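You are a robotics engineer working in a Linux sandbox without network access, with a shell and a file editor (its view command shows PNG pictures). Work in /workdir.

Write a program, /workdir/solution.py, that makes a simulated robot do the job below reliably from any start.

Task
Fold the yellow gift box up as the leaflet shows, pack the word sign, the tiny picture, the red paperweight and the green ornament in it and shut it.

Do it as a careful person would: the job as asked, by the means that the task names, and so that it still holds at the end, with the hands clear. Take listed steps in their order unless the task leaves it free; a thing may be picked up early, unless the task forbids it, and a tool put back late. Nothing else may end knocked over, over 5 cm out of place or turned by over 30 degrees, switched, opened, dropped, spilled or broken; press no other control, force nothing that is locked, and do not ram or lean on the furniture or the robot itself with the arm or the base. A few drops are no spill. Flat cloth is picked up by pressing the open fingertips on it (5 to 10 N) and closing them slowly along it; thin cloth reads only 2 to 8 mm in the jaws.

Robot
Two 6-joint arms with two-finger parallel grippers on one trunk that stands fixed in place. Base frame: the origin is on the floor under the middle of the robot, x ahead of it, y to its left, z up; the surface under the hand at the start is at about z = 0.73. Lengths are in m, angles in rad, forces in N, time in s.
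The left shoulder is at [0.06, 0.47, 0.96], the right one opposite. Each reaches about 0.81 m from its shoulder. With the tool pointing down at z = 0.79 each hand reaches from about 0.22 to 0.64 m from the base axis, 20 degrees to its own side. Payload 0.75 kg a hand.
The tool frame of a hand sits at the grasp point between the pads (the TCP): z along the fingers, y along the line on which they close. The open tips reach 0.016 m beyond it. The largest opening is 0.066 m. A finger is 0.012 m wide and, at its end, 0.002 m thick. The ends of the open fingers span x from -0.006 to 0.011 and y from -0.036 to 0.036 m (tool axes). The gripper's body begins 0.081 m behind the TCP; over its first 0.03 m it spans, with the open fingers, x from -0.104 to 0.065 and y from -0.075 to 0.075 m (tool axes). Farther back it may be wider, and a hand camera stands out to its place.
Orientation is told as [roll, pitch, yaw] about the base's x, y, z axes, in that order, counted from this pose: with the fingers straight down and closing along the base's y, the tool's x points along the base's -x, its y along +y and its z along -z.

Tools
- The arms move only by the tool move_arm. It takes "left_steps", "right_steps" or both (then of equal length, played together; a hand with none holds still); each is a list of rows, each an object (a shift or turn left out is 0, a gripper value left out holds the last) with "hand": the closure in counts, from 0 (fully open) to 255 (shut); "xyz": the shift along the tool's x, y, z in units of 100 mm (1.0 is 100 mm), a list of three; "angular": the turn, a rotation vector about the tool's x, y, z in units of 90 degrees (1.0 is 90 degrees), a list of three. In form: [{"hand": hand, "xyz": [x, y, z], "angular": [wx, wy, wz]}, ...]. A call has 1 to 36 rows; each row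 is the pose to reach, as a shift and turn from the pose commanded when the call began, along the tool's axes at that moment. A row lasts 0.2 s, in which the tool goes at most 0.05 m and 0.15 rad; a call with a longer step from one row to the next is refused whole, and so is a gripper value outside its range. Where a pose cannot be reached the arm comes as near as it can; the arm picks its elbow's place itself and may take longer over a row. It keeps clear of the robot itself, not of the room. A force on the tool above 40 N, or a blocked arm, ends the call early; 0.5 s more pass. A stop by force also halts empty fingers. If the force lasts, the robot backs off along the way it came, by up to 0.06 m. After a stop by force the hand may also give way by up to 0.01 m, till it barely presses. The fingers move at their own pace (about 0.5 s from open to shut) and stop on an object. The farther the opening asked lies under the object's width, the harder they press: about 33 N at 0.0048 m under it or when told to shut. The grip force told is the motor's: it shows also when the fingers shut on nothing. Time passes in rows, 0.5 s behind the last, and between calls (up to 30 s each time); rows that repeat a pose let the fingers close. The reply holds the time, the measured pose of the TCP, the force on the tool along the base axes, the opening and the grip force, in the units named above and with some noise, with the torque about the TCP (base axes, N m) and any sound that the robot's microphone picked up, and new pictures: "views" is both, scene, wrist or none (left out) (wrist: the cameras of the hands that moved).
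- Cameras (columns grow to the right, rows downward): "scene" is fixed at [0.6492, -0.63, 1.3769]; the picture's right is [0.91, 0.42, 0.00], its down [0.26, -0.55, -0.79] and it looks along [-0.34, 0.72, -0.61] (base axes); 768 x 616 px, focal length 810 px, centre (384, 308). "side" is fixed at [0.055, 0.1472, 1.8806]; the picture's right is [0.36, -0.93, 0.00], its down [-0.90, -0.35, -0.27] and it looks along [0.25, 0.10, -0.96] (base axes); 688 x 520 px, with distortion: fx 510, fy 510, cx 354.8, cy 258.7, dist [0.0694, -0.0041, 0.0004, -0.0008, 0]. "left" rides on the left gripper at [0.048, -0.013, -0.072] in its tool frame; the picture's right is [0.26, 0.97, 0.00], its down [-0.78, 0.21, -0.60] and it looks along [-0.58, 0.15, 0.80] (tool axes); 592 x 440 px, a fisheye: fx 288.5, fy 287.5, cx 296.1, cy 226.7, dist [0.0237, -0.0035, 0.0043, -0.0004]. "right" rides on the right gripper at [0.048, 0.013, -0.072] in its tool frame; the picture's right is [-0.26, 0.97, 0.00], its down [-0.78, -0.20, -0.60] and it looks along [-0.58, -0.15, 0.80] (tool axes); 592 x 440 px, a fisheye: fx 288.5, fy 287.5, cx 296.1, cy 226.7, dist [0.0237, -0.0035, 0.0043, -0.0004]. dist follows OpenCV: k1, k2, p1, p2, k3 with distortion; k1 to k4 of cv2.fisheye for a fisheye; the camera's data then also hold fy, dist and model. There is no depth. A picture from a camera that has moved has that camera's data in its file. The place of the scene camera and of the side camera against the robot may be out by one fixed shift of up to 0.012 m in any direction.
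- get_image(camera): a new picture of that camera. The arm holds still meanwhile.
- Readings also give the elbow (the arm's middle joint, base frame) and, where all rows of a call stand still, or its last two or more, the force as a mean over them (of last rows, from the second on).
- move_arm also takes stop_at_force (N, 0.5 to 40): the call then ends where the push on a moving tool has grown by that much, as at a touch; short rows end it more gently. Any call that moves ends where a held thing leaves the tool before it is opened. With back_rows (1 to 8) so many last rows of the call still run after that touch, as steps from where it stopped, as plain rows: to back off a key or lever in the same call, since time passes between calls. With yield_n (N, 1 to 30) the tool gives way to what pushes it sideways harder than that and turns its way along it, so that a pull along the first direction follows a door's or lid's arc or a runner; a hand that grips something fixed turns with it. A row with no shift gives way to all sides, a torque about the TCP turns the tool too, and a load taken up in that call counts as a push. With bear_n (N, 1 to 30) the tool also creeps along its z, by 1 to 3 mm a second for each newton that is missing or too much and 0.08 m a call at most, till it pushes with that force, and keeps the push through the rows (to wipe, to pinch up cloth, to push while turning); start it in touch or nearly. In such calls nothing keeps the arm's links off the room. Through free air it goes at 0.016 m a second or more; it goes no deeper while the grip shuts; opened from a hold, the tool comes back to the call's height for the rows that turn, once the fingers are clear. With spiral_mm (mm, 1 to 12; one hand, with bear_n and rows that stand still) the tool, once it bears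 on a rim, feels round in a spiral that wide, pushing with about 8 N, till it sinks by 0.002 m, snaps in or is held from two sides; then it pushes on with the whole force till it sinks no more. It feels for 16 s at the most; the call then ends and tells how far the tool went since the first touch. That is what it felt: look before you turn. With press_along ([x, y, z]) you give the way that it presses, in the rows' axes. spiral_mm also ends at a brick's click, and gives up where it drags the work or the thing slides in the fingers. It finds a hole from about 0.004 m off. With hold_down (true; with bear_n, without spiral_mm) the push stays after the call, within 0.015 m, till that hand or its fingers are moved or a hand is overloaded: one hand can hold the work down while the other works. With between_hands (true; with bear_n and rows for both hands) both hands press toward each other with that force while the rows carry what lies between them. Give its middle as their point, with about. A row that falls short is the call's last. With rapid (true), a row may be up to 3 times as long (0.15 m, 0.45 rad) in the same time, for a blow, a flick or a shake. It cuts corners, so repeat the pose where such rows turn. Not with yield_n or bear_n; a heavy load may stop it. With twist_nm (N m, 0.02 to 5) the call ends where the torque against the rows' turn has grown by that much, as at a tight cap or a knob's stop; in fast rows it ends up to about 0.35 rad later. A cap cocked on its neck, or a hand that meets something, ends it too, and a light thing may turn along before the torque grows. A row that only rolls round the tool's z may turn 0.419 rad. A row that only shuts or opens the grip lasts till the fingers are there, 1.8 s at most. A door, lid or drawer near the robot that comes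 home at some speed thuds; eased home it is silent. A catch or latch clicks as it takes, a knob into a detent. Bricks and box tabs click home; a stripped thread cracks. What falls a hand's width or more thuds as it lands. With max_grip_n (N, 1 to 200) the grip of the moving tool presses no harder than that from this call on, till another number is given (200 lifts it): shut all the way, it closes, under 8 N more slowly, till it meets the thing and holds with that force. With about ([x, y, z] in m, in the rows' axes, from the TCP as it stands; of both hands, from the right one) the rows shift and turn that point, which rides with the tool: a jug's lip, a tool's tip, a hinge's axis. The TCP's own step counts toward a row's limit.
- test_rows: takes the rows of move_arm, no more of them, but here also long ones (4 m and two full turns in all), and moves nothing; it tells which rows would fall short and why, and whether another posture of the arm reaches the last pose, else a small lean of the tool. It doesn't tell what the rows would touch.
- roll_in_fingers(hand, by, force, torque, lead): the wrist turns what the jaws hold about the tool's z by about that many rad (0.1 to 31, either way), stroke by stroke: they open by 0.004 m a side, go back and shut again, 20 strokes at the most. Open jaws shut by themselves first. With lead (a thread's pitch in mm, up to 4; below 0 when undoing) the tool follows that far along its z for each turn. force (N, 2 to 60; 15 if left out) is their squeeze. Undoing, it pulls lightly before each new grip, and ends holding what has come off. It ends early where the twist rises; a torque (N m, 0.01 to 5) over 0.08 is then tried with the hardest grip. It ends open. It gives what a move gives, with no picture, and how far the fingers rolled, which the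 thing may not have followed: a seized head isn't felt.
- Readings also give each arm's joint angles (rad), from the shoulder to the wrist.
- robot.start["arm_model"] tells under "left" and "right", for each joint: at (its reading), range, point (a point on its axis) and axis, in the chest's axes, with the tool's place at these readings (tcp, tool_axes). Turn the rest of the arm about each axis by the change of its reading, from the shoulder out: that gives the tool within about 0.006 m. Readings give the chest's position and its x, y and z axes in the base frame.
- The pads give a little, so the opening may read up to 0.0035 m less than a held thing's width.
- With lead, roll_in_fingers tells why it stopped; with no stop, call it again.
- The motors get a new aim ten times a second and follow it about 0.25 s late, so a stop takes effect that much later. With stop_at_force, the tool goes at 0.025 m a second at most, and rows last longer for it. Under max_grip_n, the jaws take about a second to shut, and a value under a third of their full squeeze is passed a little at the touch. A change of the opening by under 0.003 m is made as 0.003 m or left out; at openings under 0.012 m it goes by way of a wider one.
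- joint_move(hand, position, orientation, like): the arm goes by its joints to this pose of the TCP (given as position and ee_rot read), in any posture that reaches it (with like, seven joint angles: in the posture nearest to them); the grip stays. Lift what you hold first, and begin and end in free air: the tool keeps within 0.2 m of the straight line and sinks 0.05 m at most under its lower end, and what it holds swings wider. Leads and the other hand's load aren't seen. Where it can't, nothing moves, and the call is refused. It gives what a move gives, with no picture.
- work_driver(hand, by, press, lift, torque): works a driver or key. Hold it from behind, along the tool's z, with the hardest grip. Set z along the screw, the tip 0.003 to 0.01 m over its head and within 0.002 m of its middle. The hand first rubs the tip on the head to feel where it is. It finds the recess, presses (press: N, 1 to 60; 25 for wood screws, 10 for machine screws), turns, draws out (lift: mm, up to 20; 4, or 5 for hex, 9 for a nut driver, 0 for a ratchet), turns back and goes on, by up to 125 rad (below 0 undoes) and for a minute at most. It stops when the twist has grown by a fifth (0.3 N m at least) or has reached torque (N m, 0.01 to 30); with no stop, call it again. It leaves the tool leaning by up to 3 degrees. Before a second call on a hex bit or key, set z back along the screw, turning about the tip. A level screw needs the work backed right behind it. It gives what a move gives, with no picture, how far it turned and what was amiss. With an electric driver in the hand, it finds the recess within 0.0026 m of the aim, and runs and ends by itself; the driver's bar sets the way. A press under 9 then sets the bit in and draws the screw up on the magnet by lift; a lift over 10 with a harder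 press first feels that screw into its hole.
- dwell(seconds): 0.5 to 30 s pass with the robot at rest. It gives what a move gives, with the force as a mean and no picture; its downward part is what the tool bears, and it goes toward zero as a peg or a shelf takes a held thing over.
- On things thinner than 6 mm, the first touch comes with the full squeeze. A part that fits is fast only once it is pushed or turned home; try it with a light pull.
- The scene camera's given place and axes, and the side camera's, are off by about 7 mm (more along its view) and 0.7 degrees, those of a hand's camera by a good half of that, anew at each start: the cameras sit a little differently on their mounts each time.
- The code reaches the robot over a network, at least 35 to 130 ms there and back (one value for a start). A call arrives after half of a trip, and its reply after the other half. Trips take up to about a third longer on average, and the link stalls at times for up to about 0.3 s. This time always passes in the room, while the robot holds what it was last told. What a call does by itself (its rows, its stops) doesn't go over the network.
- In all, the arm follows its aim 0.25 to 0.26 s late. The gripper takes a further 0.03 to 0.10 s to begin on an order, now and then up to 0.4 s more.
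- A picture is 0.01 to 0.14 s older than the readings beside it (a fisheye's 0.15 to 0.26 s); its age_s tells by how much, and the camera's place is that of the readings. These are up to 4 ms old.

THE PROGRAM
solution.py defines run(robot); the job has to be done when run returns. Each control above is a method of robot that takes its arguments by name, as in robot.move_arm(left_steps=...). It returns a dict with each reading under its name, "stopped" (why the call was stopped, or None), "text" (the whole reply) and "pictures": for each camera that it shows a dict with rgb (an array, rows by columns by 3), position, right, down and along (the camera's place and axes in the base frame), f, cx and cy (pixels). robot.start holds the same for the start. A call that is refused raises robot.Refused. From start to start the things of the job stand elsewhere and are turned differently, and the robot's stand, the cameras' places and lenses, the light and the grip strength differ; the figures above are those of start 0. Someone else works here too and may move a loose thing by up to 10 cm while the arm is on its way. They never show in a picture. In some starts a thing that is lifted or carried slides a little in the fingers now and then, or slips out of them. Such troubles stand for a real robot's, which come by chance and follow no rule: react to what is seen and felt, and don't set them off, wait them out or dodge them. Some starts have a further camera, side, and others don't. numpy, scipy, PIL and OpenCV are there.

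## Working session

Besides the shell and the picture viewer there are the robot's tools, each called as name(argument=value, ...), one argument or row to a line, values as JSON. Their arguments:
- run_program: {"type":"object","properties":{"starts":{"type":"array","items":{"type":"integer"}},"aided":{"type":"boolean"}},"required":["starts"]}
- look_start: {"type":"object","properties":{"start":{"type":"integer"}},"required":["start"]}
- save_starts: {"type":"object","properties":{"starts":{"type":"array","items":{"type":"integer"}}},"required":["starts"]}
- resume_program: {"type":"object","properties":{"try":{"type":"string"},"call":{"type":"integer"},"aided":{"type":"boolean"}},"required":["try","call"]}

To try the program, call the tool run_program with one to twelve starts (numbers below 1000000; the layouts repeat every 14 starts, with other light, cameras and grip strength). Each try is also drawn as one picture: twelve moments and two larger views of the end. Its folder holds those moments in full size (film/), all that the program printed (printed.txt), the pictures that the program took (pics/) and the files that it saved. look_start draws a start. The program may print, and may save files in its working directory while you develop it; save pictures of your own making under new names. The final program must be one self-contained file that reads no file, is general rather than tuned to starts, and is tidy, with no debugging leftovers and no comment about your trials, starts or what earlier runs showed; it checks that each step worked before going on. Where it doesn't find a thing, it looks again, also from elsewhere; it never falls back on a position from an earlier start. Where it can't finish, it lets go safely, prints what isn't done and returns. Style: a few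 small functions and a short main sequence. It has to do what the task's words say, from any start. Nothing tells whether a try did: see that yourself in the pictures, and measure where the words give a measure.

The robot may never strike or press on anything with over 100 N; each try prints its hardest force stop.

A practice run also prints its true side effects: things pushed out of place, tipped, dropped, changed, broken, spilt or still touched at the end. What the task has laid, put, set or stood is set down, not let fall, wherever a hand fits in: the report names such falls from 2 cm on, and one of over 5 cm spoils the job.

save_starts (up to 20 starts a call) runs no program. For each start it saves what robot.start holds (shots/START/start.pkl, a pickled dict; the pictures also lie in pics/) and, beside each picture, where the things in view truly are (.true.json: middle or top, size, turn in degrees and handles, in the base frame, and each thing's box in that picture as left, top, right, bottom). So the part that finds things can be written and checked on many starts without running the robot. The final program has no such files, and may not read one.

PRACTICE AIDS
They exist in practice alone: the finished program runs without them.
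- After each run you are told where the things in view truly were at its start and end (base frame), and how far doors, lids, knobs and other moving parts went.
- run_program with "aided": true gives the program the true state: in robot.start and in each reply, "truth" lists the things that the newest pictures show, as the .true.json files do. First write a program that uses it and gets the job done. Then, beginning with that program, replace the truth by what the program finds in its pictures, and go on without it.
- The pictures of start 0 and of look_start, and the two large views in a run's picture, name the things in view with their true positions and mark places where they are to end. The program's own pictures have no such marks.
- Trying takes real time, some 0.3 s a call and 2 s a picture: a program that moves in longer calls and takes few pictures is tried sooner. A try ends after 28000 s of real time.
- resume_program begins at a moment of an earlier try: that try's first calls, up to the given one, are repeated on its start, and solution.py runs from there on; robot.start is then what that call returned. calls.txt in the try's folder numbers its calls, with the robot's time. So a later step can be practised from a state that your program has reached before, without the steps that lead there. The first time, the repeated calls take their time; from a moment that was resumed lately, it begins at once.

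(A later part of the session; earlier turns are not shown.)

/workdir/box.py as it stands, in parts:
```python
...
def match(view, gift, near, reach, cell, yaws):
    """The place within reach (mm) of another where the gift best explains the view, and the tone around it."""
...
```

```bash
cd /workdir; cat src/p2.py
```

```text
# ---------------------------------------------------------------- the arms

HANDS = {'left': -1, 'right': 1}
DOWN = np.diag([-1.0, 1, -1])
OPEN = 66
TIP = np.array([0, 0, 16.0])
LIMITS = np.array([[-3.04, 3.04], [-1.8, 1.22], [0.45, 3.1], [-3.04, 3.04], [0.03, 2.19], [-3.04, 3.04]])
STIFFNESS = np.array([70, 280, 330, 32, 130, 30.0])  # N m per rad
# How far the joints stay behind their orders (rad), as a constant and per m of reach.
SAG = np.array([[0, 22, -13, 0, 8, 0], [0, -60, 35, 0, -20, 0]]) / 1000
DEADBAND = np.array([[1.4, 3.5, 7.5, 3.7, 3.2, 1.5], [0, 23, 0, 0, 0, 0]]) / 1000
# The robot's own shelf lies behind this x and below this z.
SHELF = 0.175, 0.85
FINGER = np.array([(x * (6 + 21 * min(t, 1)), y, 16 - 64 * t) for t in np.arange(0, 1.45, 0.12)
                   for x in (-1, 0, 1) for y in (4 * min(t, 1), 2 + 26 * min(t, 1))])
PALM = np.vstack([block((-22, 18), (-77, 77), (-100, -75)), block((-40, 22), (-32, 32), (-230, -100), step=16),
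                  block((-120, -40), (-23, 23), (-140, -96), step=16), block((18, 65), (-22, 22), (-95, -70), step=16)])
FOREARM = np.array([(cos(a), sin(a)) for a in range(0, 360, 45)]) * 0.03


def wrapped(angle):
    return (angle + np.pi) % (2 * np.pi) - np.pi


def toe(axes, across=0.0):
    """The lowest point of the shut fingertips, or of the one whose inner face is that far from the middle."""
    return np.array([-6 * np.clip(axes[2, 0] * 20, -1, 1), across or -2 * np.clip(axes[2, 1] * 5, -1, 1), 16])


def fingertip(axes, way, opening):
    """The tip of the finger that lies towards a direction."""
    return np.array([0, opening / 2 * np.sign(axes[:, 1] @ way), 16])


class Arm:
    """One arm: its shape, its errors, where it is, and what it must be told to get somewhere."""

    def __init__(self, name, reply):
        self.name, self.side = name, HANDS[name]
        self.shoulder = np.array([0.06, -0.47 * self.side, 0.96])
        self.offset, self.mount = np.zeros((2, 6))  # errors of the joints' readings and of the camera's place
        self.bias, self.sag, self.heading, self.load = np.zeros((4, 6))
        self.read(reply)
        self.command, self.goal, self.grip, self.astray = self.reading, self.q, OPEN, False

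    def read(self, reply):
        name = self.name
        self.reading = pose(reply[name + '_position'], Rotation.from_euler('xyz', reply[name + '_ee_rot']).as_matrix() @ DOWN)
        self.opening, self.squeeze = reply[name + '_opening'] * 1000, reply[name + '_grasp_force']
        self.force = norm(reply[name + '_wrist_force'])
        self.q = np.delete(reply[name + '_joint angles'], 2)
        try:
            finer = self.joints(self.reading, self.q)
        except Trouble:
            return
        if np.abs(finer - self.q).max() < 0.01:
            self.q = finer

    def chain(self, q):
        """The tool's pose at these joint angles, a point on each joint's axis, and the axes."""
        place, R, points, axes = self.shoulder, np.eye(3), [], []
        roll = Z * self.side
        for axis, angle, link in zip((roll, Y, Y, roll, Y, roll), np.degrees(q), (0 * Z, X * 0.06 + Z * 0.3, Z * 0.3, 0 * Z, 0 * Z, Z * 0.2)):
            points.append(place)
            axes.append(R @ axis)
            R = R @ turn(axis, angle)
            place = place + R @ link
        return pose(place, R), np.array(points), np.array(axes)

    def joints(self, T, near=None):
        """The joint angles that give a pose."""
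        wrist = T[:3, 3] - 0.2 * T[:3, 2] - self.shoulder
        far, upper, bend = norm(wrist), np.hypot(0.06, 0.3), np.arctan2(0.06, 0.3)
        if far > upper + 0.299:
            raise Trouble('the %s hand does not reach' % self.name)
        swing = np.arctan2(wrist[1], wrist[0])
        lift = np.arctan2(norm(wrist[:2]), wrist[2]) - np.arccos((upper ** 2 + far ** 2 - 0.09) / (2 * upper * far)) - bend
        elbow = np.pi - np.arccos((upper ** 2 + 0.09 - far ** 2) / (0.6 * upper)) + bend
        M = (turn(Z, np.degrees(swing)) @ turn(Y, np.degrees(lift + elbow))).T @ T[:3, :3]
        first, pitch, last = np.arctan2(M[1, 2], M[0, 2]), np.arccos(np.clip(M[2, 2], -1, 1)), np.arctan2(M[2, 1], -M[2, 0])
        postures = [np.array([self.side * swing, lift, elbow, self.side * wrapped(first + flip), pitch * np.cos(flip),
                              self.side * wrapped(last + flip)]) for flip in (0, np.pi)]
        return postures[0] if near is None else min(postures, key=lambda q: np.abs(wrapped(q - near)).sum())

    @property
    def pose(self):
        return self.chain(self.q + self.offset)[0]

    def point(self, finger):
        return apply(self.pose, np.asarray(finger) / 1000)

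    def hull(self, q=None, opening=None):
        """Points on both fingers, the palm and the forearm; as they stand now, unless told otherwise."""
        T, points, axes = self.chain(self.q + self.offset if q is None else q)
        finger = FINGER + Y * (self.opening if opening is None else opening) / 2
        forearm = np.linspace(points[2], points[3], 14)[:, None] + FOREARM @ [axes[2], np.cross(axes[2], axes[3])]
        return [apply(T, part / 1000) for part in (finger, finger * (1, -1, 1), PALM)] + [forearm.reshape(-1, 3)]

    def sweep(self, poses, opening):
        """The arm's hulls at the poses, and the room (mm) left to its limits, the table and the shelf."""
        try:
            Q = np.array([self.joints(T) for T in poses])
        except Trouble:
            return None, -np.inf
        slack = min((Q - LIMITS[:, 0]).min(), (LIMITS[:, 1] - Q).min(), 1.5 - np.abs(np.diff(Q, axis=0)).max(initial=0))
        if slack < 0:
            return None, -np.inf
        hulls = np.array([np.vstack(self.hull(q, opening)) for q in Q])
        shelf = np.maximum(hulls[..., 0] - SHELF[0], hulls[..., 2] - SHELF[1]).min()
        return hulls, min(slack * 150, shelf * 1000, (hulls[:, 2 * len(FINGER):, 2].min() - TABLE) * 1000)

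    def orders(self, poses, forces=None, finger=TIP):
        """Joint orders that take the true tool through the poses while a point of the fingers exerts the forces."""
        q, before, orders = self.q if forces is None else self.goal, self.load, []
        for i, T in enumerate(poses):
            last, q = q, self.joints(T, q + self.offset) - self.offset
            _, points, axes = self.chain(q)
            if forces is None:
                self.load = before * max(0, 1 - (i + 1) / min(3, len(poses)))
            else:
                self.load = np.cross(axes, apply(T, finger / 1000) - points) @ forces[i] / STIFFNESS
            reach = np.array([1, norm((points[4] - points[0])[:2])])
            self.heading = np.clip(self.heading + (q - last) / 0.0012, -1, 1)
            self.sag = reach @ SAG + self.bias
            orders.append(q + self.load + self.sag + self.heading * (reach @ DEADBAND))
        self.goal = q
        return orders

    def row(self, T):
        step = inv(self.command) @ T
        return dict(hand=int(round(255 * (1 - self.grip / OPEN))), xyz=(step[:3, 3] * 10).tolist(),
                    angular=(rotvec(step[:3, :3]) / (np.pi / 2)).tolist())


class Rig:
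    """Moves both arms."""

    def __init__(self, robot):
        self.robot, self.heard, self.slipped = robot, '', False
        self.left, self.right = self.arms = [Arm(name, robot.start) for name in HANDS]

    def other(self, arm):
        return self.right if arm is self.left else self.left

    def call(self, control, **arguments):
        try:
            reply = getattr(self.robot, control)(**arguments)
        except self.robot.Refused as refusal:
            raise Trouble('a move was refused: %s' % refusal)
        self.heard += ' '.join(re.findall('heard: .*', reply['text']))
        if control != 'get_image':
            for arm in self.arms:
                arm.read(reply)
        return reply

    def play(self, orders, **options):
        """Sends joint orders, {arm: [q, ...]}, as rows."""
        rows, last = [], {arm: arm.command for arm in orders}
        for i in range(max(map(len, orders.values()))):
            new = {arm: arm.chain(Q[min(i, len(Q) - 1)])[0] for arm, Q in orders.items()}
            count = int(max(max(np.divide(gap(last[arm], new[arm]), (0.048, 0.145))) for arm in orders)) + 1
            rows += [{arm: blend(last[arm], new[arm], (k + 1) / count) for arm in orders} for k in range(count)]
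            last = new
        while rows:
            sent, rows = rows[:36], rows[36:]
            reply = self.call('move_arm', **{arm.name + '_steps': [arm.row(row[arm]) for row in sent] for arm in orders}, **options)
            for arm in orders:
                arm.command = sent[-1][arm]
            rows = self.unplayed(reply, sent) + rows

    def unplayed(self, reply, sent):
        """The rows that are to be sent again because a call ended early."""
        if 'out of reach' in reply['text']:
            for arm in sent[0]:
                arm.command, arm.load, arm.astray = arm.chain(arm.q + arm.sag)[0], np.zeros(6), True
            raise Trouble('a hand fell short')
        if not reply['stopped']:
            return []
        for arm in self.arms:
            if arm in sent[0]:
                arm.command, arm.load = arm.reading, np.zeros(6)
            else:
                arm.astray = True
        if 'left the tool' not in reply['stopped']:
            raise Trouble('a hand was stopped by force')
        self.slipped = True
        rest = sent[int(re.search(r'row (\d+)', reply['stopped']).group(1)) - 1:]
        return [{arm: blend(arm.command, T, share) for arm, T in rest[0].items()} for share in (0.33, 0.67)] + rest

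    def go(self, arm, *poses, step=15, grip=None, rest=1, free=True, **options):
        """Moves along straight lines, step mm to a row. Where the hand ends free, the miss corrects later orders."""
        path = [arm.pose]
        for T in poses:
            last = path[-1]
            count = max(1, int(np.ceil(max(np.divide(gap(last, T), (step / 1000, min(0.1, step * 0.008)))) - 1e-6)))
            path += [blend(last, T, (i + 1) / count) for i in range(count)]
        if step > 6:
            path[-1:] = [blend(*path[-2:], share) for share in (0.6, 0.9, 1)]
        if grip is not None:
            arm.grip = min(grip, OPEN)
        start, Q = arm.q, arm.orders(path[1:])
        self.play({arm: Q + Q[-1:] * rest}, **options)
        if free and rest:
            arm.bias = arm.bias + np.clip(arm.goal - arm.q, -0.007, 0.007) * np.where(np.abs(arm.q - start) > 0.004, 0.45, 0.15)

    def bear(self, arm, poses, forces, finger=TIP, **options):
        """Moves a row to a pose, with the forces."""
        Q = arm.orders(poses, forces, finger)
        self.play({arm: Q + Q[-1:]}, **options)

    def regain(self, arm):
        """Gives an arm whose command is in doubt a known one again."""
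        arm.astray = False
        self.call('joint_move', hand=arm.name, position=arm.command[:3, 3].tolist(), like=np.insert(arm.q, 2, 0).tolist(),
                  orientation=Rotation.from_matrix(arm.command[:3, :3] @ DOWN).as_euler('xyz').tolist())

    def wait(self, seconds):
        self.call('dwell', seconds=seconds)


class Strut:
    """A hand that keeps its place along one direction by pushing as hard as that takes."""

    def __init__(self, arm, finger, way):
        self.arm, self.finger, self.way, self.force, self.target = arm, finger, way, 0.0, None

    def orders(self, T, extra=0):
        self.target = apply(T, self.finger / 1000)
        return self.arm.orders([T] * 3, [self.way * self.force + extra] * 3, self.finger)

    def learn(self):
        _, points, axes = self.arm.chain(self.arm.q)
        place = self.arm.point(self.finger)
        give = ((np.cross(axes, place - points) @ self.way) ** 2 / STIFFNESS).sum()
        self.force = np.clip(self.force + 0.8 * ((self.target - place) @ self.way) / give, 0, 14)
```

```bash
cd /workdir; for s in 1 19 12; do echo "== $s"; python3 - <<E
import re
out=''
for l in open('runs/093_start$s/log.txt'):
    l=l.strip()
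    if l.startswith('=='): out+='\n'+l+'\n'
    elif l.startswith('a '):
        m=re.match(r'a (\S+) (.*?) ?\((.*?) tilt (\d+)\)',l)
        d=dict(re.findall(r'([A-Z]+)(-?\d+)',m.group(2)))
        out+=' a%s:R%s/L%s/t%s'%(m.group(1),d.get('RS',0),d.get('LS',0),m.group(4))
    else: out+=' |'+l[:100]
print(out)
E
done
```

```text
== 1
 |survey 0.297 0.098 -46.6 (0.292 0.093 -47.0 tilt 0) 1976
== survey: call 30, 96 s, real 85 (moves 39 pics 15)

== prise_side right side: call 30, 96 s, real 85 (moves 39 pics 15)

== swivel : call 30, 96 s, real 87 (moves 39 pics 15)
 |seen 0.341 0.103 -66.0 (0.336 0.097 -67.0 tilt 0)  views 2 cert 0.95 call 67 |settle 29 left 0,1,1 hold [102.   0.] [-0.1  0.1 -1. ] a0.0:R0/L0/t0 a0.0:R0/L0/t0 a1.2:R0/L0/t1 a2.4:R2/L0/t2 a4.0:R4/L0/t4 a4.4:R4/L0/t4 a4.8:R5/L0/t5 a5.2:R5/L0/t5 a5.6:R5/L0/t5 a6.0:R6/L0/t6 a7.0:R7/L1/t7 a8.0:R8/L1/t8 a16.0:R14/L6/t14 a24.0:R0/L8/t0 a32.0:R0/L8/t0 a40.0:R0/L8/t0 |seen 0.342 0.105 -66.1 (0.336 0.098 -67.0 tilt 0) LS 10/9 RS -0/-0 views 2 cert 0.95 call 132
== prise_side right side: call 132, 283 s, real 234 (moves 164 pics 31)
 |settle 29 left 0,1,1 hold [102.   0.] [-0.1  0.1 -1. ] a0.0:R0/L8/t0 a0.0:R0/L8/t0 a1.2:R0/L11/t0 a2.4:R2/L12/t2 a4.0:R3/L15/t3 a4.4:R3/L15/t3 a4.8:R4/L15/t4 a5.2:R4/L15/t4 a5.6:R5/L15/t5 a6.0:R5/L15/t5 a7.0:R6/L14/t6 a8.0:R7/L14/t7 a16.0:R14/L15/t14 a24.0:R0/L9/t0 a32.0:R0/L9/t0 a40.0:R0/L9/t0 |seen 0.342 0.106 -66.2 (0.337 0.099 -67.0 tilt 0) LS 10/9 RS 0/-0 views 2 cert 0.95 call 195
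== end: call 195, 392 s, real 315 (moves 227 pics 44)

== 19
 |survey 0.325 -0.024 -89.1 (0.329 -0.023 -89.0 tilt 0) 1828
== survey: call 30, 92 s, real 84 (moves 36 pics 15)

== prise_side right side: call 30, 92 s, real 84 (moves 36 pics 15)
 |settle 29 left 0,1,1 hold [102.   0.] [-0.1  0.1 -1. ] a0.0:R0/L0/t0 a0.0:R0/L0/t0 a1.2:R1/L0/t1 a2.4:R2/L0/t2 a4.0:R4/L0/t4 a4.4:R4/L0/t5 a4.8:R5/L0/t5 a5.2:R5/L0/t5 a5.6:R6/L0/t6 a6.0:R6/L0/t6 a7.0:R7/L1/t7 a8.0:R8/L1/t8 a16.0:R15/L4/t15 a24.0:R0/L3/t0 a32.0:R0/L3/t0 a40.0:R0/L3/t0 |seen 0.326 -0.023 -89.0 (0.329 -0.022 -89.0 tilt 0) LS 1/3 RS -1/0 views 2 cert 0.93 call 95
== prise_side right side: call 95, 195 s, real 167 (moves 100 pics 28)
 |settle 29 left 0,1,1 hold [102.   0.] [-0.1  0.1 -1. ] a0.0:R0/L2/t0 a0.0:R0/L2/t0 a1.2:R1/L4/t1 a2.4:R2/L4/t2 a4.0:R3/L5/t3 a4.4:R4/L5/t4 a4.8:R5/L5/t5 a5.2:R5/L6/t5 a5.6:R6/L6/t6 a6.0:R6/L6/t6 a7.0:R7/L6/t7 a8.0:R8/L6/t8 a16.0:R15/L8/t15 a24.0:R21/L12/t21 a32.0:R30/L12/t30 a40.0:R37/L12/t37 |seen 0.327 -0.023 -89.0 (0.331 -0.021 -89.0 tilt 0) LS 4/6 RS 15/15 views 2 cert 0.92 call 160
== prise_side left side: call 160, 298 s, real 256 (moves 171 pics 42)
 |settle 24 right -25,1,-1 hold [-102.  -25.] [ 0.2  0.1 -1. ] a0.0:R19/L0/t0 a0.0:R19/L0/t0 a1.2:R22/L1/t1 a2.4:R23/L2/t2 a4.0:R24/L4/t4 a4.4:R28/L4/t4 a4.8:R27/L5/t5 a5.2:R27/L6/t6 a5.6:R26/L7/t7 a6.0:R21/L6/t6 a7.0:R20/L6/t6 a8.0:R20/L6/t6 a16.0:R21/L13/t13 a24.0:R23/L20/t20 a32.0:R23/L27/t28 a40.0:R25/L34/t35 |seen 0.328 -0.025 -89.1 (0.332 -0.024 -89.0 tilt 0) LS 6/14 RS 17/20 views 2 cert 0.84 call 223
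== prise_side left side: call 223, 400 s, real 333 (moves 231 pics 54)
 |settle 20 right -25,1,-1 hold [-102.  -25.] [ 0.2  0.1 -1. ] a0.0:R20/L1/t1 a0.0:R20/L1/t1 a1.2:R22/L2/t2 a2.4:R22/L4/t4 a4.0:R22/L5/t5 a4.4:R22/L6/t6 a4.8:R22/L7/t7 a5.2:R22/L7/t7 a5.6:R22/L8/t8 a6.0:R20/L6/t7 a7.0:R20/L6/t6 a8.0:R20/L7/t7 a16.0:R20/L14/t14 a24.0:R22/L21/t22 a32.0:R22/L28/t28 a40.0:R24/L35/t35 |seen 0.328 -0.025 -89.5 (0.331 -0.023 -89.0 tilt 0) LS 10/14 RS 20/20 views 2 cert 0.91 call 286
== end: call 286, 506 s, real 413 (moves 293 pics 66)

== 12
 |survey 0.382 0.164 -31.8 (0.383 0.166 -31.0 tilt 0) 1896
== survey: call 30, 90 s, real 82 (moves 36 pics 15)

== prise_side right side: call 30, 90 s, real 82 (moves 36 pics 15)

== swivel : call 30, 90 s, real 83 (moves 36 pics 15)
 |seen 0.374 0.117 -56.1 (0.375 0.120 -56.0 tilt 0)  views 2 cert 0.91 call 67 |settle 20 left 0,1,1 hold [102.   0.] [-0.2  0.4 -0.9] a0.0:R0/L0/t0 a0.0:R0/L0/t0 a1.2:R1/L0/t1 a2.4:R2/L0/t2 a4.0:R4/L0/t4 a4.4:R4/L0/t4 a4.8:R5/L0/t5 a5.2:R5/L0/t5 a5.6:R6/L0/t6 a6.0:R6/L0/t6 a7.0:R8/L1/t8 a8.0:R9/L1/t9 a16.0:R16/L3/t16 a24.0:R24/L3/t24 a32.0:R31/L4/t32 a40.0:R38/L4/t39 |seen 0.372 0.115 -56.4 (0.373 0.117 -56.0 tilt 0) LS 1/1 RS 18/15 views 2 cert 0.92 call 132
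== prise_side left side: call 132, 281 s, real 232 (moves 164 pics 30)
 |settle 28 right -50,1,1 hold [-102.  -50.] [ 0.2  0.  -1. ] a0.0:R16/L0/t0 a0.0:R17/L0/t0 a1.2:R25/L0/t0 a2.4:R27/L1/t1 a4.0:R27/L2/t3 a4.4:R29/L3/t3 a4.8:R30/L4/t4 a5.2:R31/L4/t4 a5.6:R33/L4/t4 a6.0:R25/L6/t6 a7.0:R24/L7/t7 a8.0:R24/L8/t8 a16.0:R23/L14/t14 a24.0:R23/L21/t22 a32.0:R24/L28/t28 a40.0:R24/L35/t36 |seen 0.368 0.111 -58.9 (0.370 0.113 -58.0 tilt 0) LS 15/14 RS 22/20 views 2 cert 0.90 call 195
== end: call 195, 383 s, real 309 (moves 224 pics 43)
```

```bash
cd /workdir; cat src/p6.py; cat tr.sh
```

```text
# ---------------------------------------------------------------- moving about and looking

# Ways to look at a point: the camera's height, and the hand's tilt, swing and roll.
SURVEY = [(0.25, 5, 0, 0), (0.18, 0, 50, 15), (0.17, 10, -50, -15), (0.16, 0, 0, 25), (0.16, 15, 20, -25), (0.16, 0, -20, 0)]
LOOKS = [(0.22, 5, 0, 0), (0.18, 28, 20, 0), (0.3, 10, -25, 0), (0.3, 20, 25, 0), (0.34, 0, 0, 0)]
Hold = namedtuple('Hold', 'worth arm pose finger hull')


def vantage(arm, target, height, tilt, swing, roll):
    """The tool's pose from which the hand's camera sees the target well."""
    outward = unit((target - arm.shoulder) * (1, 1, 0))
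    R = turn(outward, roll) @ lean(turn(Z, swing) @ outward, tilt)
    ray = R @ (-sin(18), 0, cos(18))
    T = pose(target + ray * height / ray[2] - R @ (0.048, 0, -0.072), R)
    wrist = backed(T, 200)[:3, 3] - arm.shoulder
    beyond = max(0, norm(wrist[:2]) - np.sqrt(0.575 ** 2 - wrist[2] ** 2))
    return moved(T, -unit(wrist * (1, 1, 0)) * beyond * 1000)


class Job(Rig):
    """The robot, with what it knows of the box, the table and the gifts, and the hold that it has on the box."""

    def __init__(self, robot):
        super().__init__(robot)
        self.box, self.table, self.around, self.gifts, self.hold = Box(0.35, 0.1, 0, {}), None, [], {}, None

    def fly(self, arm, T, grip=None, rest=1):
        """Goes to a pose by the joints, in an arch where that keeps the hand clearer of everything."""
        if arm.astray:
            self.regain(arm)
        things = cloud(self.box.standing(), *self.around, *self.other(arm).hull())
        start, end = arm.q + arm.offset, arm.joints(T)
        shares = np.linspace(0, 1, int(max(np.abs(end - start).max() / 0.09, gap(arm.pose, T)[0] / 0.035)) + 2)[1:]
        routes = []
        for height in (0, 40, 80, 130):
            route = [moved(arm.chain(start + (end - start) * t)[0], Z * height * min(1, 4 * t, 4 - 4 * t)) for t in shares]
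            hulls, room = arm.sweep(route, arm.opening)
            if hulls is not None:
                room = min(30, room + 20, distance(things, hulls), (hulls[..., 2].min() - TABLE) * 1000)
            routes.append((room - height / 50, route))
        room, route = max(routes, key=lambda option: option[0])
        if 0 <= room < 6:
            raise Trouble('the %s hand has no free way' % arm.name)
        self.go(arm, *route, step=45, grip=grip, rest=rest)

    def park(self, arm):
        T = pose([0.3, -0.3 * arm.side, 0.98], DOWN)
        if max(gap(arm.pose, T)) > 0.05:
            self.fly(arm, T)

    def descend(self, arm, T, grip, slanting=False):
        """Comes to 5 mm short of a pose, from above or along the fingers."""
        short = [backed(T, mm) if slanting else moved(T, Z * mm) for mm in (75, 20, 5)]
        self.fly(arm, short[0], grip)
        self.go(arm, short[1])
        self.go(arm, short[2], step=5)

    def rise(self, arm, mm=70):
        T = arm.pose
        self.go(arm, T, step=6, rest=0)
        self.go(arm, moved(T, Z * mm), step=20)

    def skim(self, arm, poses, forces, grip, finger, hair=1.2):
        """Feels for the table and takes a fingertip through the poses a hair (mm) above it. Gives the lift (mm) that this took."""
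        self.descend(arm, poses[0], grip)
        self.bear(arm, [moved(poses[0], Z * h) for h in (3, 1, 0, -1, -2)], [-Z * f for f in (0, 0, 1, 2.5, 4)], finger)
        floor = arm.point(finger)[2]
        for lift in np.arange(-0.8, 3, 0.4):
            self.bear(arm, [moved(poses[0], Z * lift)], [0 * Z])
            if arm.point(finger)[2] > floor + 0.0004:
                break
        for T, force in zip(poses[1:], forces):
            self.bear(arm, [moved(T, Z * lift)], [force], finger)
            lift += np.clip(hair - (arm.point(finger)[2] - floor) * 1000 + (arm.force > 25), -0.7, 1) / 2
        return lift

    def press(self, hold, force, against=0):
        """Presses the base down with a fingertip, and holds against what the other hand will do."""
        self.hold = hold
        self.descend(hold.arm, hold.pose, 0)
        steps = (3, 0, 0), (1, 0, 0), (0, 0.2, 0), (0, 0.5, 0), (0, 0.8, 0), (0, 1, 0), (0, 1, 0.5), (0, 1, 1)
        self.bear(hold.arm, [moved(hold.pose, Z * h) for h, _, _ in steps], [against * u - Z * force * t for _, t, u in steps], hold.finger)

    def clamp(self, arm, T, opening=46):
        """Takes card by its faces."""
        self.descend(arm, T, opening, slanting=True)
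        self.go(arm, T, step=3)
        self.go(arm, T, grip=0, rest=3, free=False)
        if not 0.7 < arm.opening < 14:
            raise Trouble('the %s hand missed the card' % arm.name)

    def pinch(self, hold):
        """Takes hold of a wall. As each pinch works the front wall's tabs up in their slots, they are pressed home first."""
        finger = toe(hold.pose)
        _, y, height = self.box.local(apply(hold.pose, finger / 1000))
        if y < -60:
            self.press(hold._replace(pose=moved(hold.pose, self.box.way(Y + Z * (43 - height))), finger=finger), 12)
            self.rise(hold.arm, 30)
        self.hold = hold
        self.clamp(hold.arm, hold.pose)

    def weigh_down(self, force):
        self.bear(self.hold.arm, [self.hold.pose] * 3, [-Z * force * share / 3 for share in (1, 2, 3)])

    def work(self, arm, poses, forces, finger=TIP):
        """Moves a hand against the forces, while the other one weighs the box down and holds against them."""
        other = self.hold.arm
        orders = {arm: arm.orders(poses, forces, finger),
                  other: other.orders([self.hold.pose] * len(poses), [-force * (1, 1, 0) - Z * 14 for force in forces])}
        self.play({hand: Q + Q[-1:] for hand, Q in orders.items()})

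    def withdraw(self, arm):
        """Opens the jaws off any card, draws the hand back along its fingers and parks it."""
        if arm.astray:
            self.regain(arm)
        T = arm.pose
        if T[2, 3] < TABLE + 0.2:
            self.go(arm, T, grip=max(arm.opening + 8, 30) if arm.opening > 0.7 else 0, rest=2, free=False)
            ways = backed(T, 70), moved(T, Z * 70), moved(T, Z * 60 + unit(arm.shoulder - T[:3, 3]) * 25), T
            self.go(arm, max(ways, key=lambda away: arm.sweep([away], 30)[1] > 0))
        self.park(arm)

    def let_go(self):
        """Takes both hands off the box, the one that holds it last."""
        holder, self.hold = self.hold and self.hold.arm, None
        for arm in sorted(self.arms, key=lambda arm: arm is holder):
            self.withdraw(arm)

    def snap(self, arm):
        return View(self.call('get_image', camera=arm.name)['pictures'][arm.name], self.arms, arm)

    def look(self, arm, target, *way):
        self.fly(arm, vantage(arm, target, *way), OPEN, rest=2)
        return self.snap(arm)

    def overview(self):
        """Views from the fixed cameras."""
        cameras = [name for name in self.robot.start['pictures'] if name not in HANDS]
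        return [View(self.call('get_image', camera=name)['pictures'][name], self.arms) for name in cameras]

    def survey(self):
        """Finds the flat blank and what stands around it, and learns the arms' errors from views of it."""
        for _ in range(3):
            self.let_go()
            self.box, views = search(self.box, self.overview(), range(-180, 180, 4)), []
            for arm in self.arms:
                arm.offset, arm.mount = np.zeros((2, 6))
                for way in SURVEY:
                    views.append(self.look(arm, self.box.point(-Y * 30 * arm.side), *way))
                    if len(views) == 1:
                        self.box = search(self.box, views, self.box.yaw + np.arange(-12, 13, 3))
                    radii = (40, 30, 20, 12, 6, 3, 2) if way is SURVEY[0] else (20, 10, 5, 2)
                    self.box, share = calibrate(self.box, views, self.arms[:self.arms.index(arm) + 1], radii)
                self.park(arm)
            if share > 0.85:
                self.table = Table(views)
                self.around = self.table.tall + self.table.low
                return
        raise Trouble('the flat box is not to be seen')

    def observe(self, expected={}):
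        """Looks where the box is now and how far these creases are folded, from more sides if that is in doubt."""
        spot = np.mean([PANELS[name].outline.mean(0) for name in expected or ['base']], 0) / 2
        free = [arm for arm in self.arms if not self.hold or arm is not self.hold.arm]
        box, views, likely = self.box, [], {name: (angle, self.box.angles[name]) for name, angle in expected.items()}
        for arm, way in zip(free * 5, LOOKS):
            try:
                views.append(self.look(arm, box.point((*spot, 20)), *way))
            except Trouble:
                continue
            if len(free) > 1:
                self.park(arm)
            if len(views) < 2:
                continue
            guesses = [self.box.bent(expected), self.box][:1 + bool(expected)]
            found = [recognise(guess, views, likely) for guess in guesses]
            if max(certainty(box, views) for box in found) < 0.75:
                found += [recognise(search(guess, views, guess.yaw + np.arange(-60, 61, 4)), views, likely) for guess in guesses]
            box = max(found, key=lambda box: agreement(box, views))
            if certainty(box, views) > 0.62 and not any(doubtful(box, views, name) for name in expected):
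                break
        if len(views) < 2 or certainty(box, views) < 0.5:
            raise Trouble('the box is not to be made out')
        self.box = box


# ---------------------------------------------------------------- planning

Plan = namedtuple('Plan', 'worth arm choice hold')
# Points about which the flat blank can be turned, and points of its edge that can be pushed, with the way into it.
PIVOTS = [(x, y) for x in (-105, -50, 0, 50, 105) for y in (-90, -45, 0, 45, 90, 150, 210)] + [(-60, -135), (0, -135), (60, -135)]
PUSHES = [(x * s, y, way * (s, 1, 1)) for s in (1, -1) for x, y, way in ((112.5, 190, -X), (82, -138, -X), (50, 273, -Y), (48, -157.4, Y))]


def presses(job, box, arm, spots):
    """The ways for an arm to press the base down at one of the spots."""
    things, outward = cloud(box.standing(), *job.around), -box.local(arm.shoulder) * (1, 1, 0)
    for (rank, spot), tilt, swing, spin in product(enumerate(spots), (10, 25, 40), (0, -35, 35, -70, 70), (0, -45, 45, 90)):
        R = lean(turn(Z, swing) @ outward, tilt) @ turn(Z, spin)
        T = box.tool((*spot, CARD), R, toe(R))
        hulls, room = arm.sweep([T, moved(T, Z * 75)], 0)
        if room > 3:
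            cost = rank + tilt / 15 + abs(swing) / 70 + abs(spin) / 90
            yield Hold(min(room, 25, 2 * distance(things, hulls)) - cost, arm, T, toe(R), hulls[0])


def astride(box, name, spot, into, flip, cant=0):
    """The tool's pose with the fingertips on both faces of a panel at a spot, entered along a direction in the panel."""
    M = folded(box.angles)[name]
    return box.tool(apply(M, (*spot, CARD / 2)), M[:3, :3] @ aim(into, np.cross(into, Z) * flip) @ turn(Y, cant), TIP)


def pinches(job, box, arm, spots, angles, moves=(np.eye(4),)):
    """The ways for an arm to pinch a wall at one of the spots, (wall, x, y), and of the angles, and to make these moves with it."""
    things = cloud(box.standing(('left side', 'right side', 'front', 'top', 'inner', 'left front ear', 'right front ear')), *job.around)
    for (rank, (name, *spot)), angle, flip, cant in product(enumerate(spots), angles, (1, -1), (0, -20, 20, -35, 35, -50, 50)):
        T = astride(box.bent({name: angle}), name, spot, -PANELS[name].way, flip, cant)
        T = moved(T, box.way(Y * 3.5 * (name == 'front')))
        hulls, room = arm.sweep([moved(T, Z * 90), backed(T, 60)] + [move @ T for move in moves], 30)
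        if room > 3:
            yield Hold(min(room, 25, 2 * distance(things, hulls)) - rank - abs(cant) / 15 - (angle - angles[0]) / 3, arm, T, TIP, hulls[2])


def plan(job, options, holds, spared=()):
    """Picks an arm, one of the options (cost, choice, poses, opening) for it and a hold for the other arm, with most room."""
    things, best = cloud(*job.around, *spared), Plan(0, None, None, None)
    for arm in job.arms:
        ways = []
        for cost, choice, poses, opening in options:
            hulls, room = arm.sweep(poses, opening)
            if room - cost > best.worth:
                ways.append((min(room, 25, 2 * distance(things, hulls)) - cost, choice, hulls))
        other = job.other(arm)
        grips = sorted(holds(other) if ways else [], key=lambda hold: -hold.worth)
        for worth, choice, hulls in sorted(ways, key=lambda way: -way[0])[:12]:
            swept = cloud(*hulls)
            for hold in grips:
                bonus = (worth + hold.worth) / 10
                if min(worth, hold.worth) + bonus <= best.worth:
                    break
                room = min(worth, hold.worth, distance(swept, hold.hull) - 12)
                if room > 0 and room + bonus > best.worth:
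                    best = Plan(room + bonus, arm, choice, hold)
    return best


def route_to(job, goal):
    """Places for the box on its way to a goal, clear of the things on the table."""
    box, routes = job.box, []
    start, change = np.array([box.x, box.y, box.yaw]), np.array([goal.x - box.x, goal.y - box.y, goal.yaw - box.yaw])
    for x, y in product((0, -0.03, 0.03), (0, 0.03, -0.03, 0.06)):
        route = [box.at(*start + change * t + np.array([x, y, 0]) * sin(180 * t)) for t in np.linspace(0, 1, 7)]
        routes.append((min(15, *map(job.table.room_for, route[1:])) - 50 * np.hypot(x, y), route))
    return max(routes, key=lambda option: option[0])[1]


def carry(job, goal):
    """Slides the box towards a goal by a wall, as far as one grip reaches."""
    box, route = job.box, route_to(job, goal)
    walls = [([(name, 104 * side_of(name), y) for y in (0, 20, -20) for name in SIDES if box.angles[name] > 60], (88, 96))]
    if box.angles['front'] > 75:
        walls.insert(0, ([('front', x, -92) for x in (0, 30, -30)], [90]))
    for last, wall in sorted(product(range(len(route), 1, -1), walls), key=lambda option: 2.5 * walls.index(option[1]) - option[0]):
        moves = [place.T @ inv(box.T) for place in route[:last]]
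        holds = [hold for arm in job.arms for hold in pinches(job, box, arm, *wall, moves)]
        if holds:
            break
    else:
        raise Trouble('the box cannot be moved')
    hold = max(holds, key=lambda hold: hold.worth)
    job.pinch(hold)
    job.go(hold.arm, *[moved(move @ hold.pose, Z * 2) for move in moves], moves[-1] @ hold.pose, step=10, free=False)
    job.box = route[last - 1]


def swivelled(box, pivot, degrees):
    place = Frame(box.x, box.y, box.yaw + degrees)
    return box.at(*(box.point((*pivot, 0)) - place.way((*pivot, 0)) / 1000)[:2], place.yaw)


def plan_swivel(job, goal):
    """The way to turn the flat blank about one fingertip, pushing an edge with another, that ends nearest a goal."""
    box = job.box
    routes = [(pivot, [swivelled(box, pivot, a) for a in np.linspace(0, angle, 13)])
              for pivot, angle in product(PIVOTS, np.r_[-50:-5:6, 8:51:6])]
    routes.sort(key=lambda option: norm(np.divide(gap(option[1][-1].T, goal.T), (0.1, 1))))
    for pivot, route in routes:
        if min(map(job.table.room_for, route[::3])) < min(8, job.table.room_for(box) - 3):
            continue
        options = []
        for (x, y, inward), tilt, spin in product(PUSHES, (30, 20), (0, 90, -90, 180)):
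            R, lever = lean(-inward, tilt) @ turn(Z, spin), np.cross((x - pivot[0], y - pivot[1], 0), inward)[2]
            tips = [(box, (x, y, 0) - inward * 12)] + [(place, (x, y, 0) - inward * 2) for place in route]
            poses = [place.tool(tip, R, toe(R)) for place, tip in tips]
            if lever * np.sign(route[-1].yaw - box.yaw) > 120:
                options.append(((30 - tilt) / 2, (route, poses, inward, toe(R)), poses[::4] + poses[-1:], 0))
        found = plan(job, options, lambda arm: presses(job, box, arm, [pivot]))
        if found.worth > 8:
            return found
    raise Trouble('the flat box cannot be turned')


def swivel(job, goal, moves):
    """Turns the flat blank towards a goal. The pushing fingertip trails its hand, so that it cannot dig into the table."""
    _, arm, (route, poses, inward, finger), hold = plan_swivel(job, goal)
    job.press(hold, 10)
    job.skim(arm, poses, [place.way(inward * 2) for place in route], 0, finger, 1.1 - 0.3 * moves)
    job.go(arm, moved(arm.pose, route[-1].way(Z * 3 - inward * 8)), step=4, free=False)
    job.rise(arm)
    job.box = route[-1]


def settle(job, planner, station, enough=np.inf):
    """Gives a step's plan. Unless the hands have enough room as it is, the box is first brought to a station, or near it."""
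    shifts = product((0, -15, 15, -30, 30), (0, 15, -15, 30, -30), (0, 7, -7, 14, -14))
    goals = [(norm((x, y, 2.5 * yaw)), job.box.at(*np.add(station, (x / 1000, y / 1000, yaw)))) for x, y, yaw in shifts]
    goals.sort(key=lambda option: option[0] + 3 * max(0, 15 - job.table.room_for(option[1])))
    goal = next((goal for least in (8, 0) for _, goal in goals[:60] if planner(goal).worth > least), None)
    for moves in range(5 if goal else 0):
        found, near = planner(job.box), norm(np.divide(gap(job.box.T, goal.T), (0.012, 0.06))) < 1 + moves / 2
        if found.worth > (0 if near else enough):
            return found
        if max(job.box.angles[name] for name in SIDES) > 60:
            carry(job, goal)
        else:
            swivel(job, goal, moves)
        job.let_go()
        job.observe()
    raise Trouble('there is no place where both hands reach the box')


tr () 
{ 
    awk -v a=$2 -v b=$3 '$1+0>=a && $1+0<=b' runs/$1/trace.txt | sed -E 's/ +/ /g; s/\[ /[/g; s/ \]/]/g; s/\. / /g; s/\.\]/]/g'
}
```

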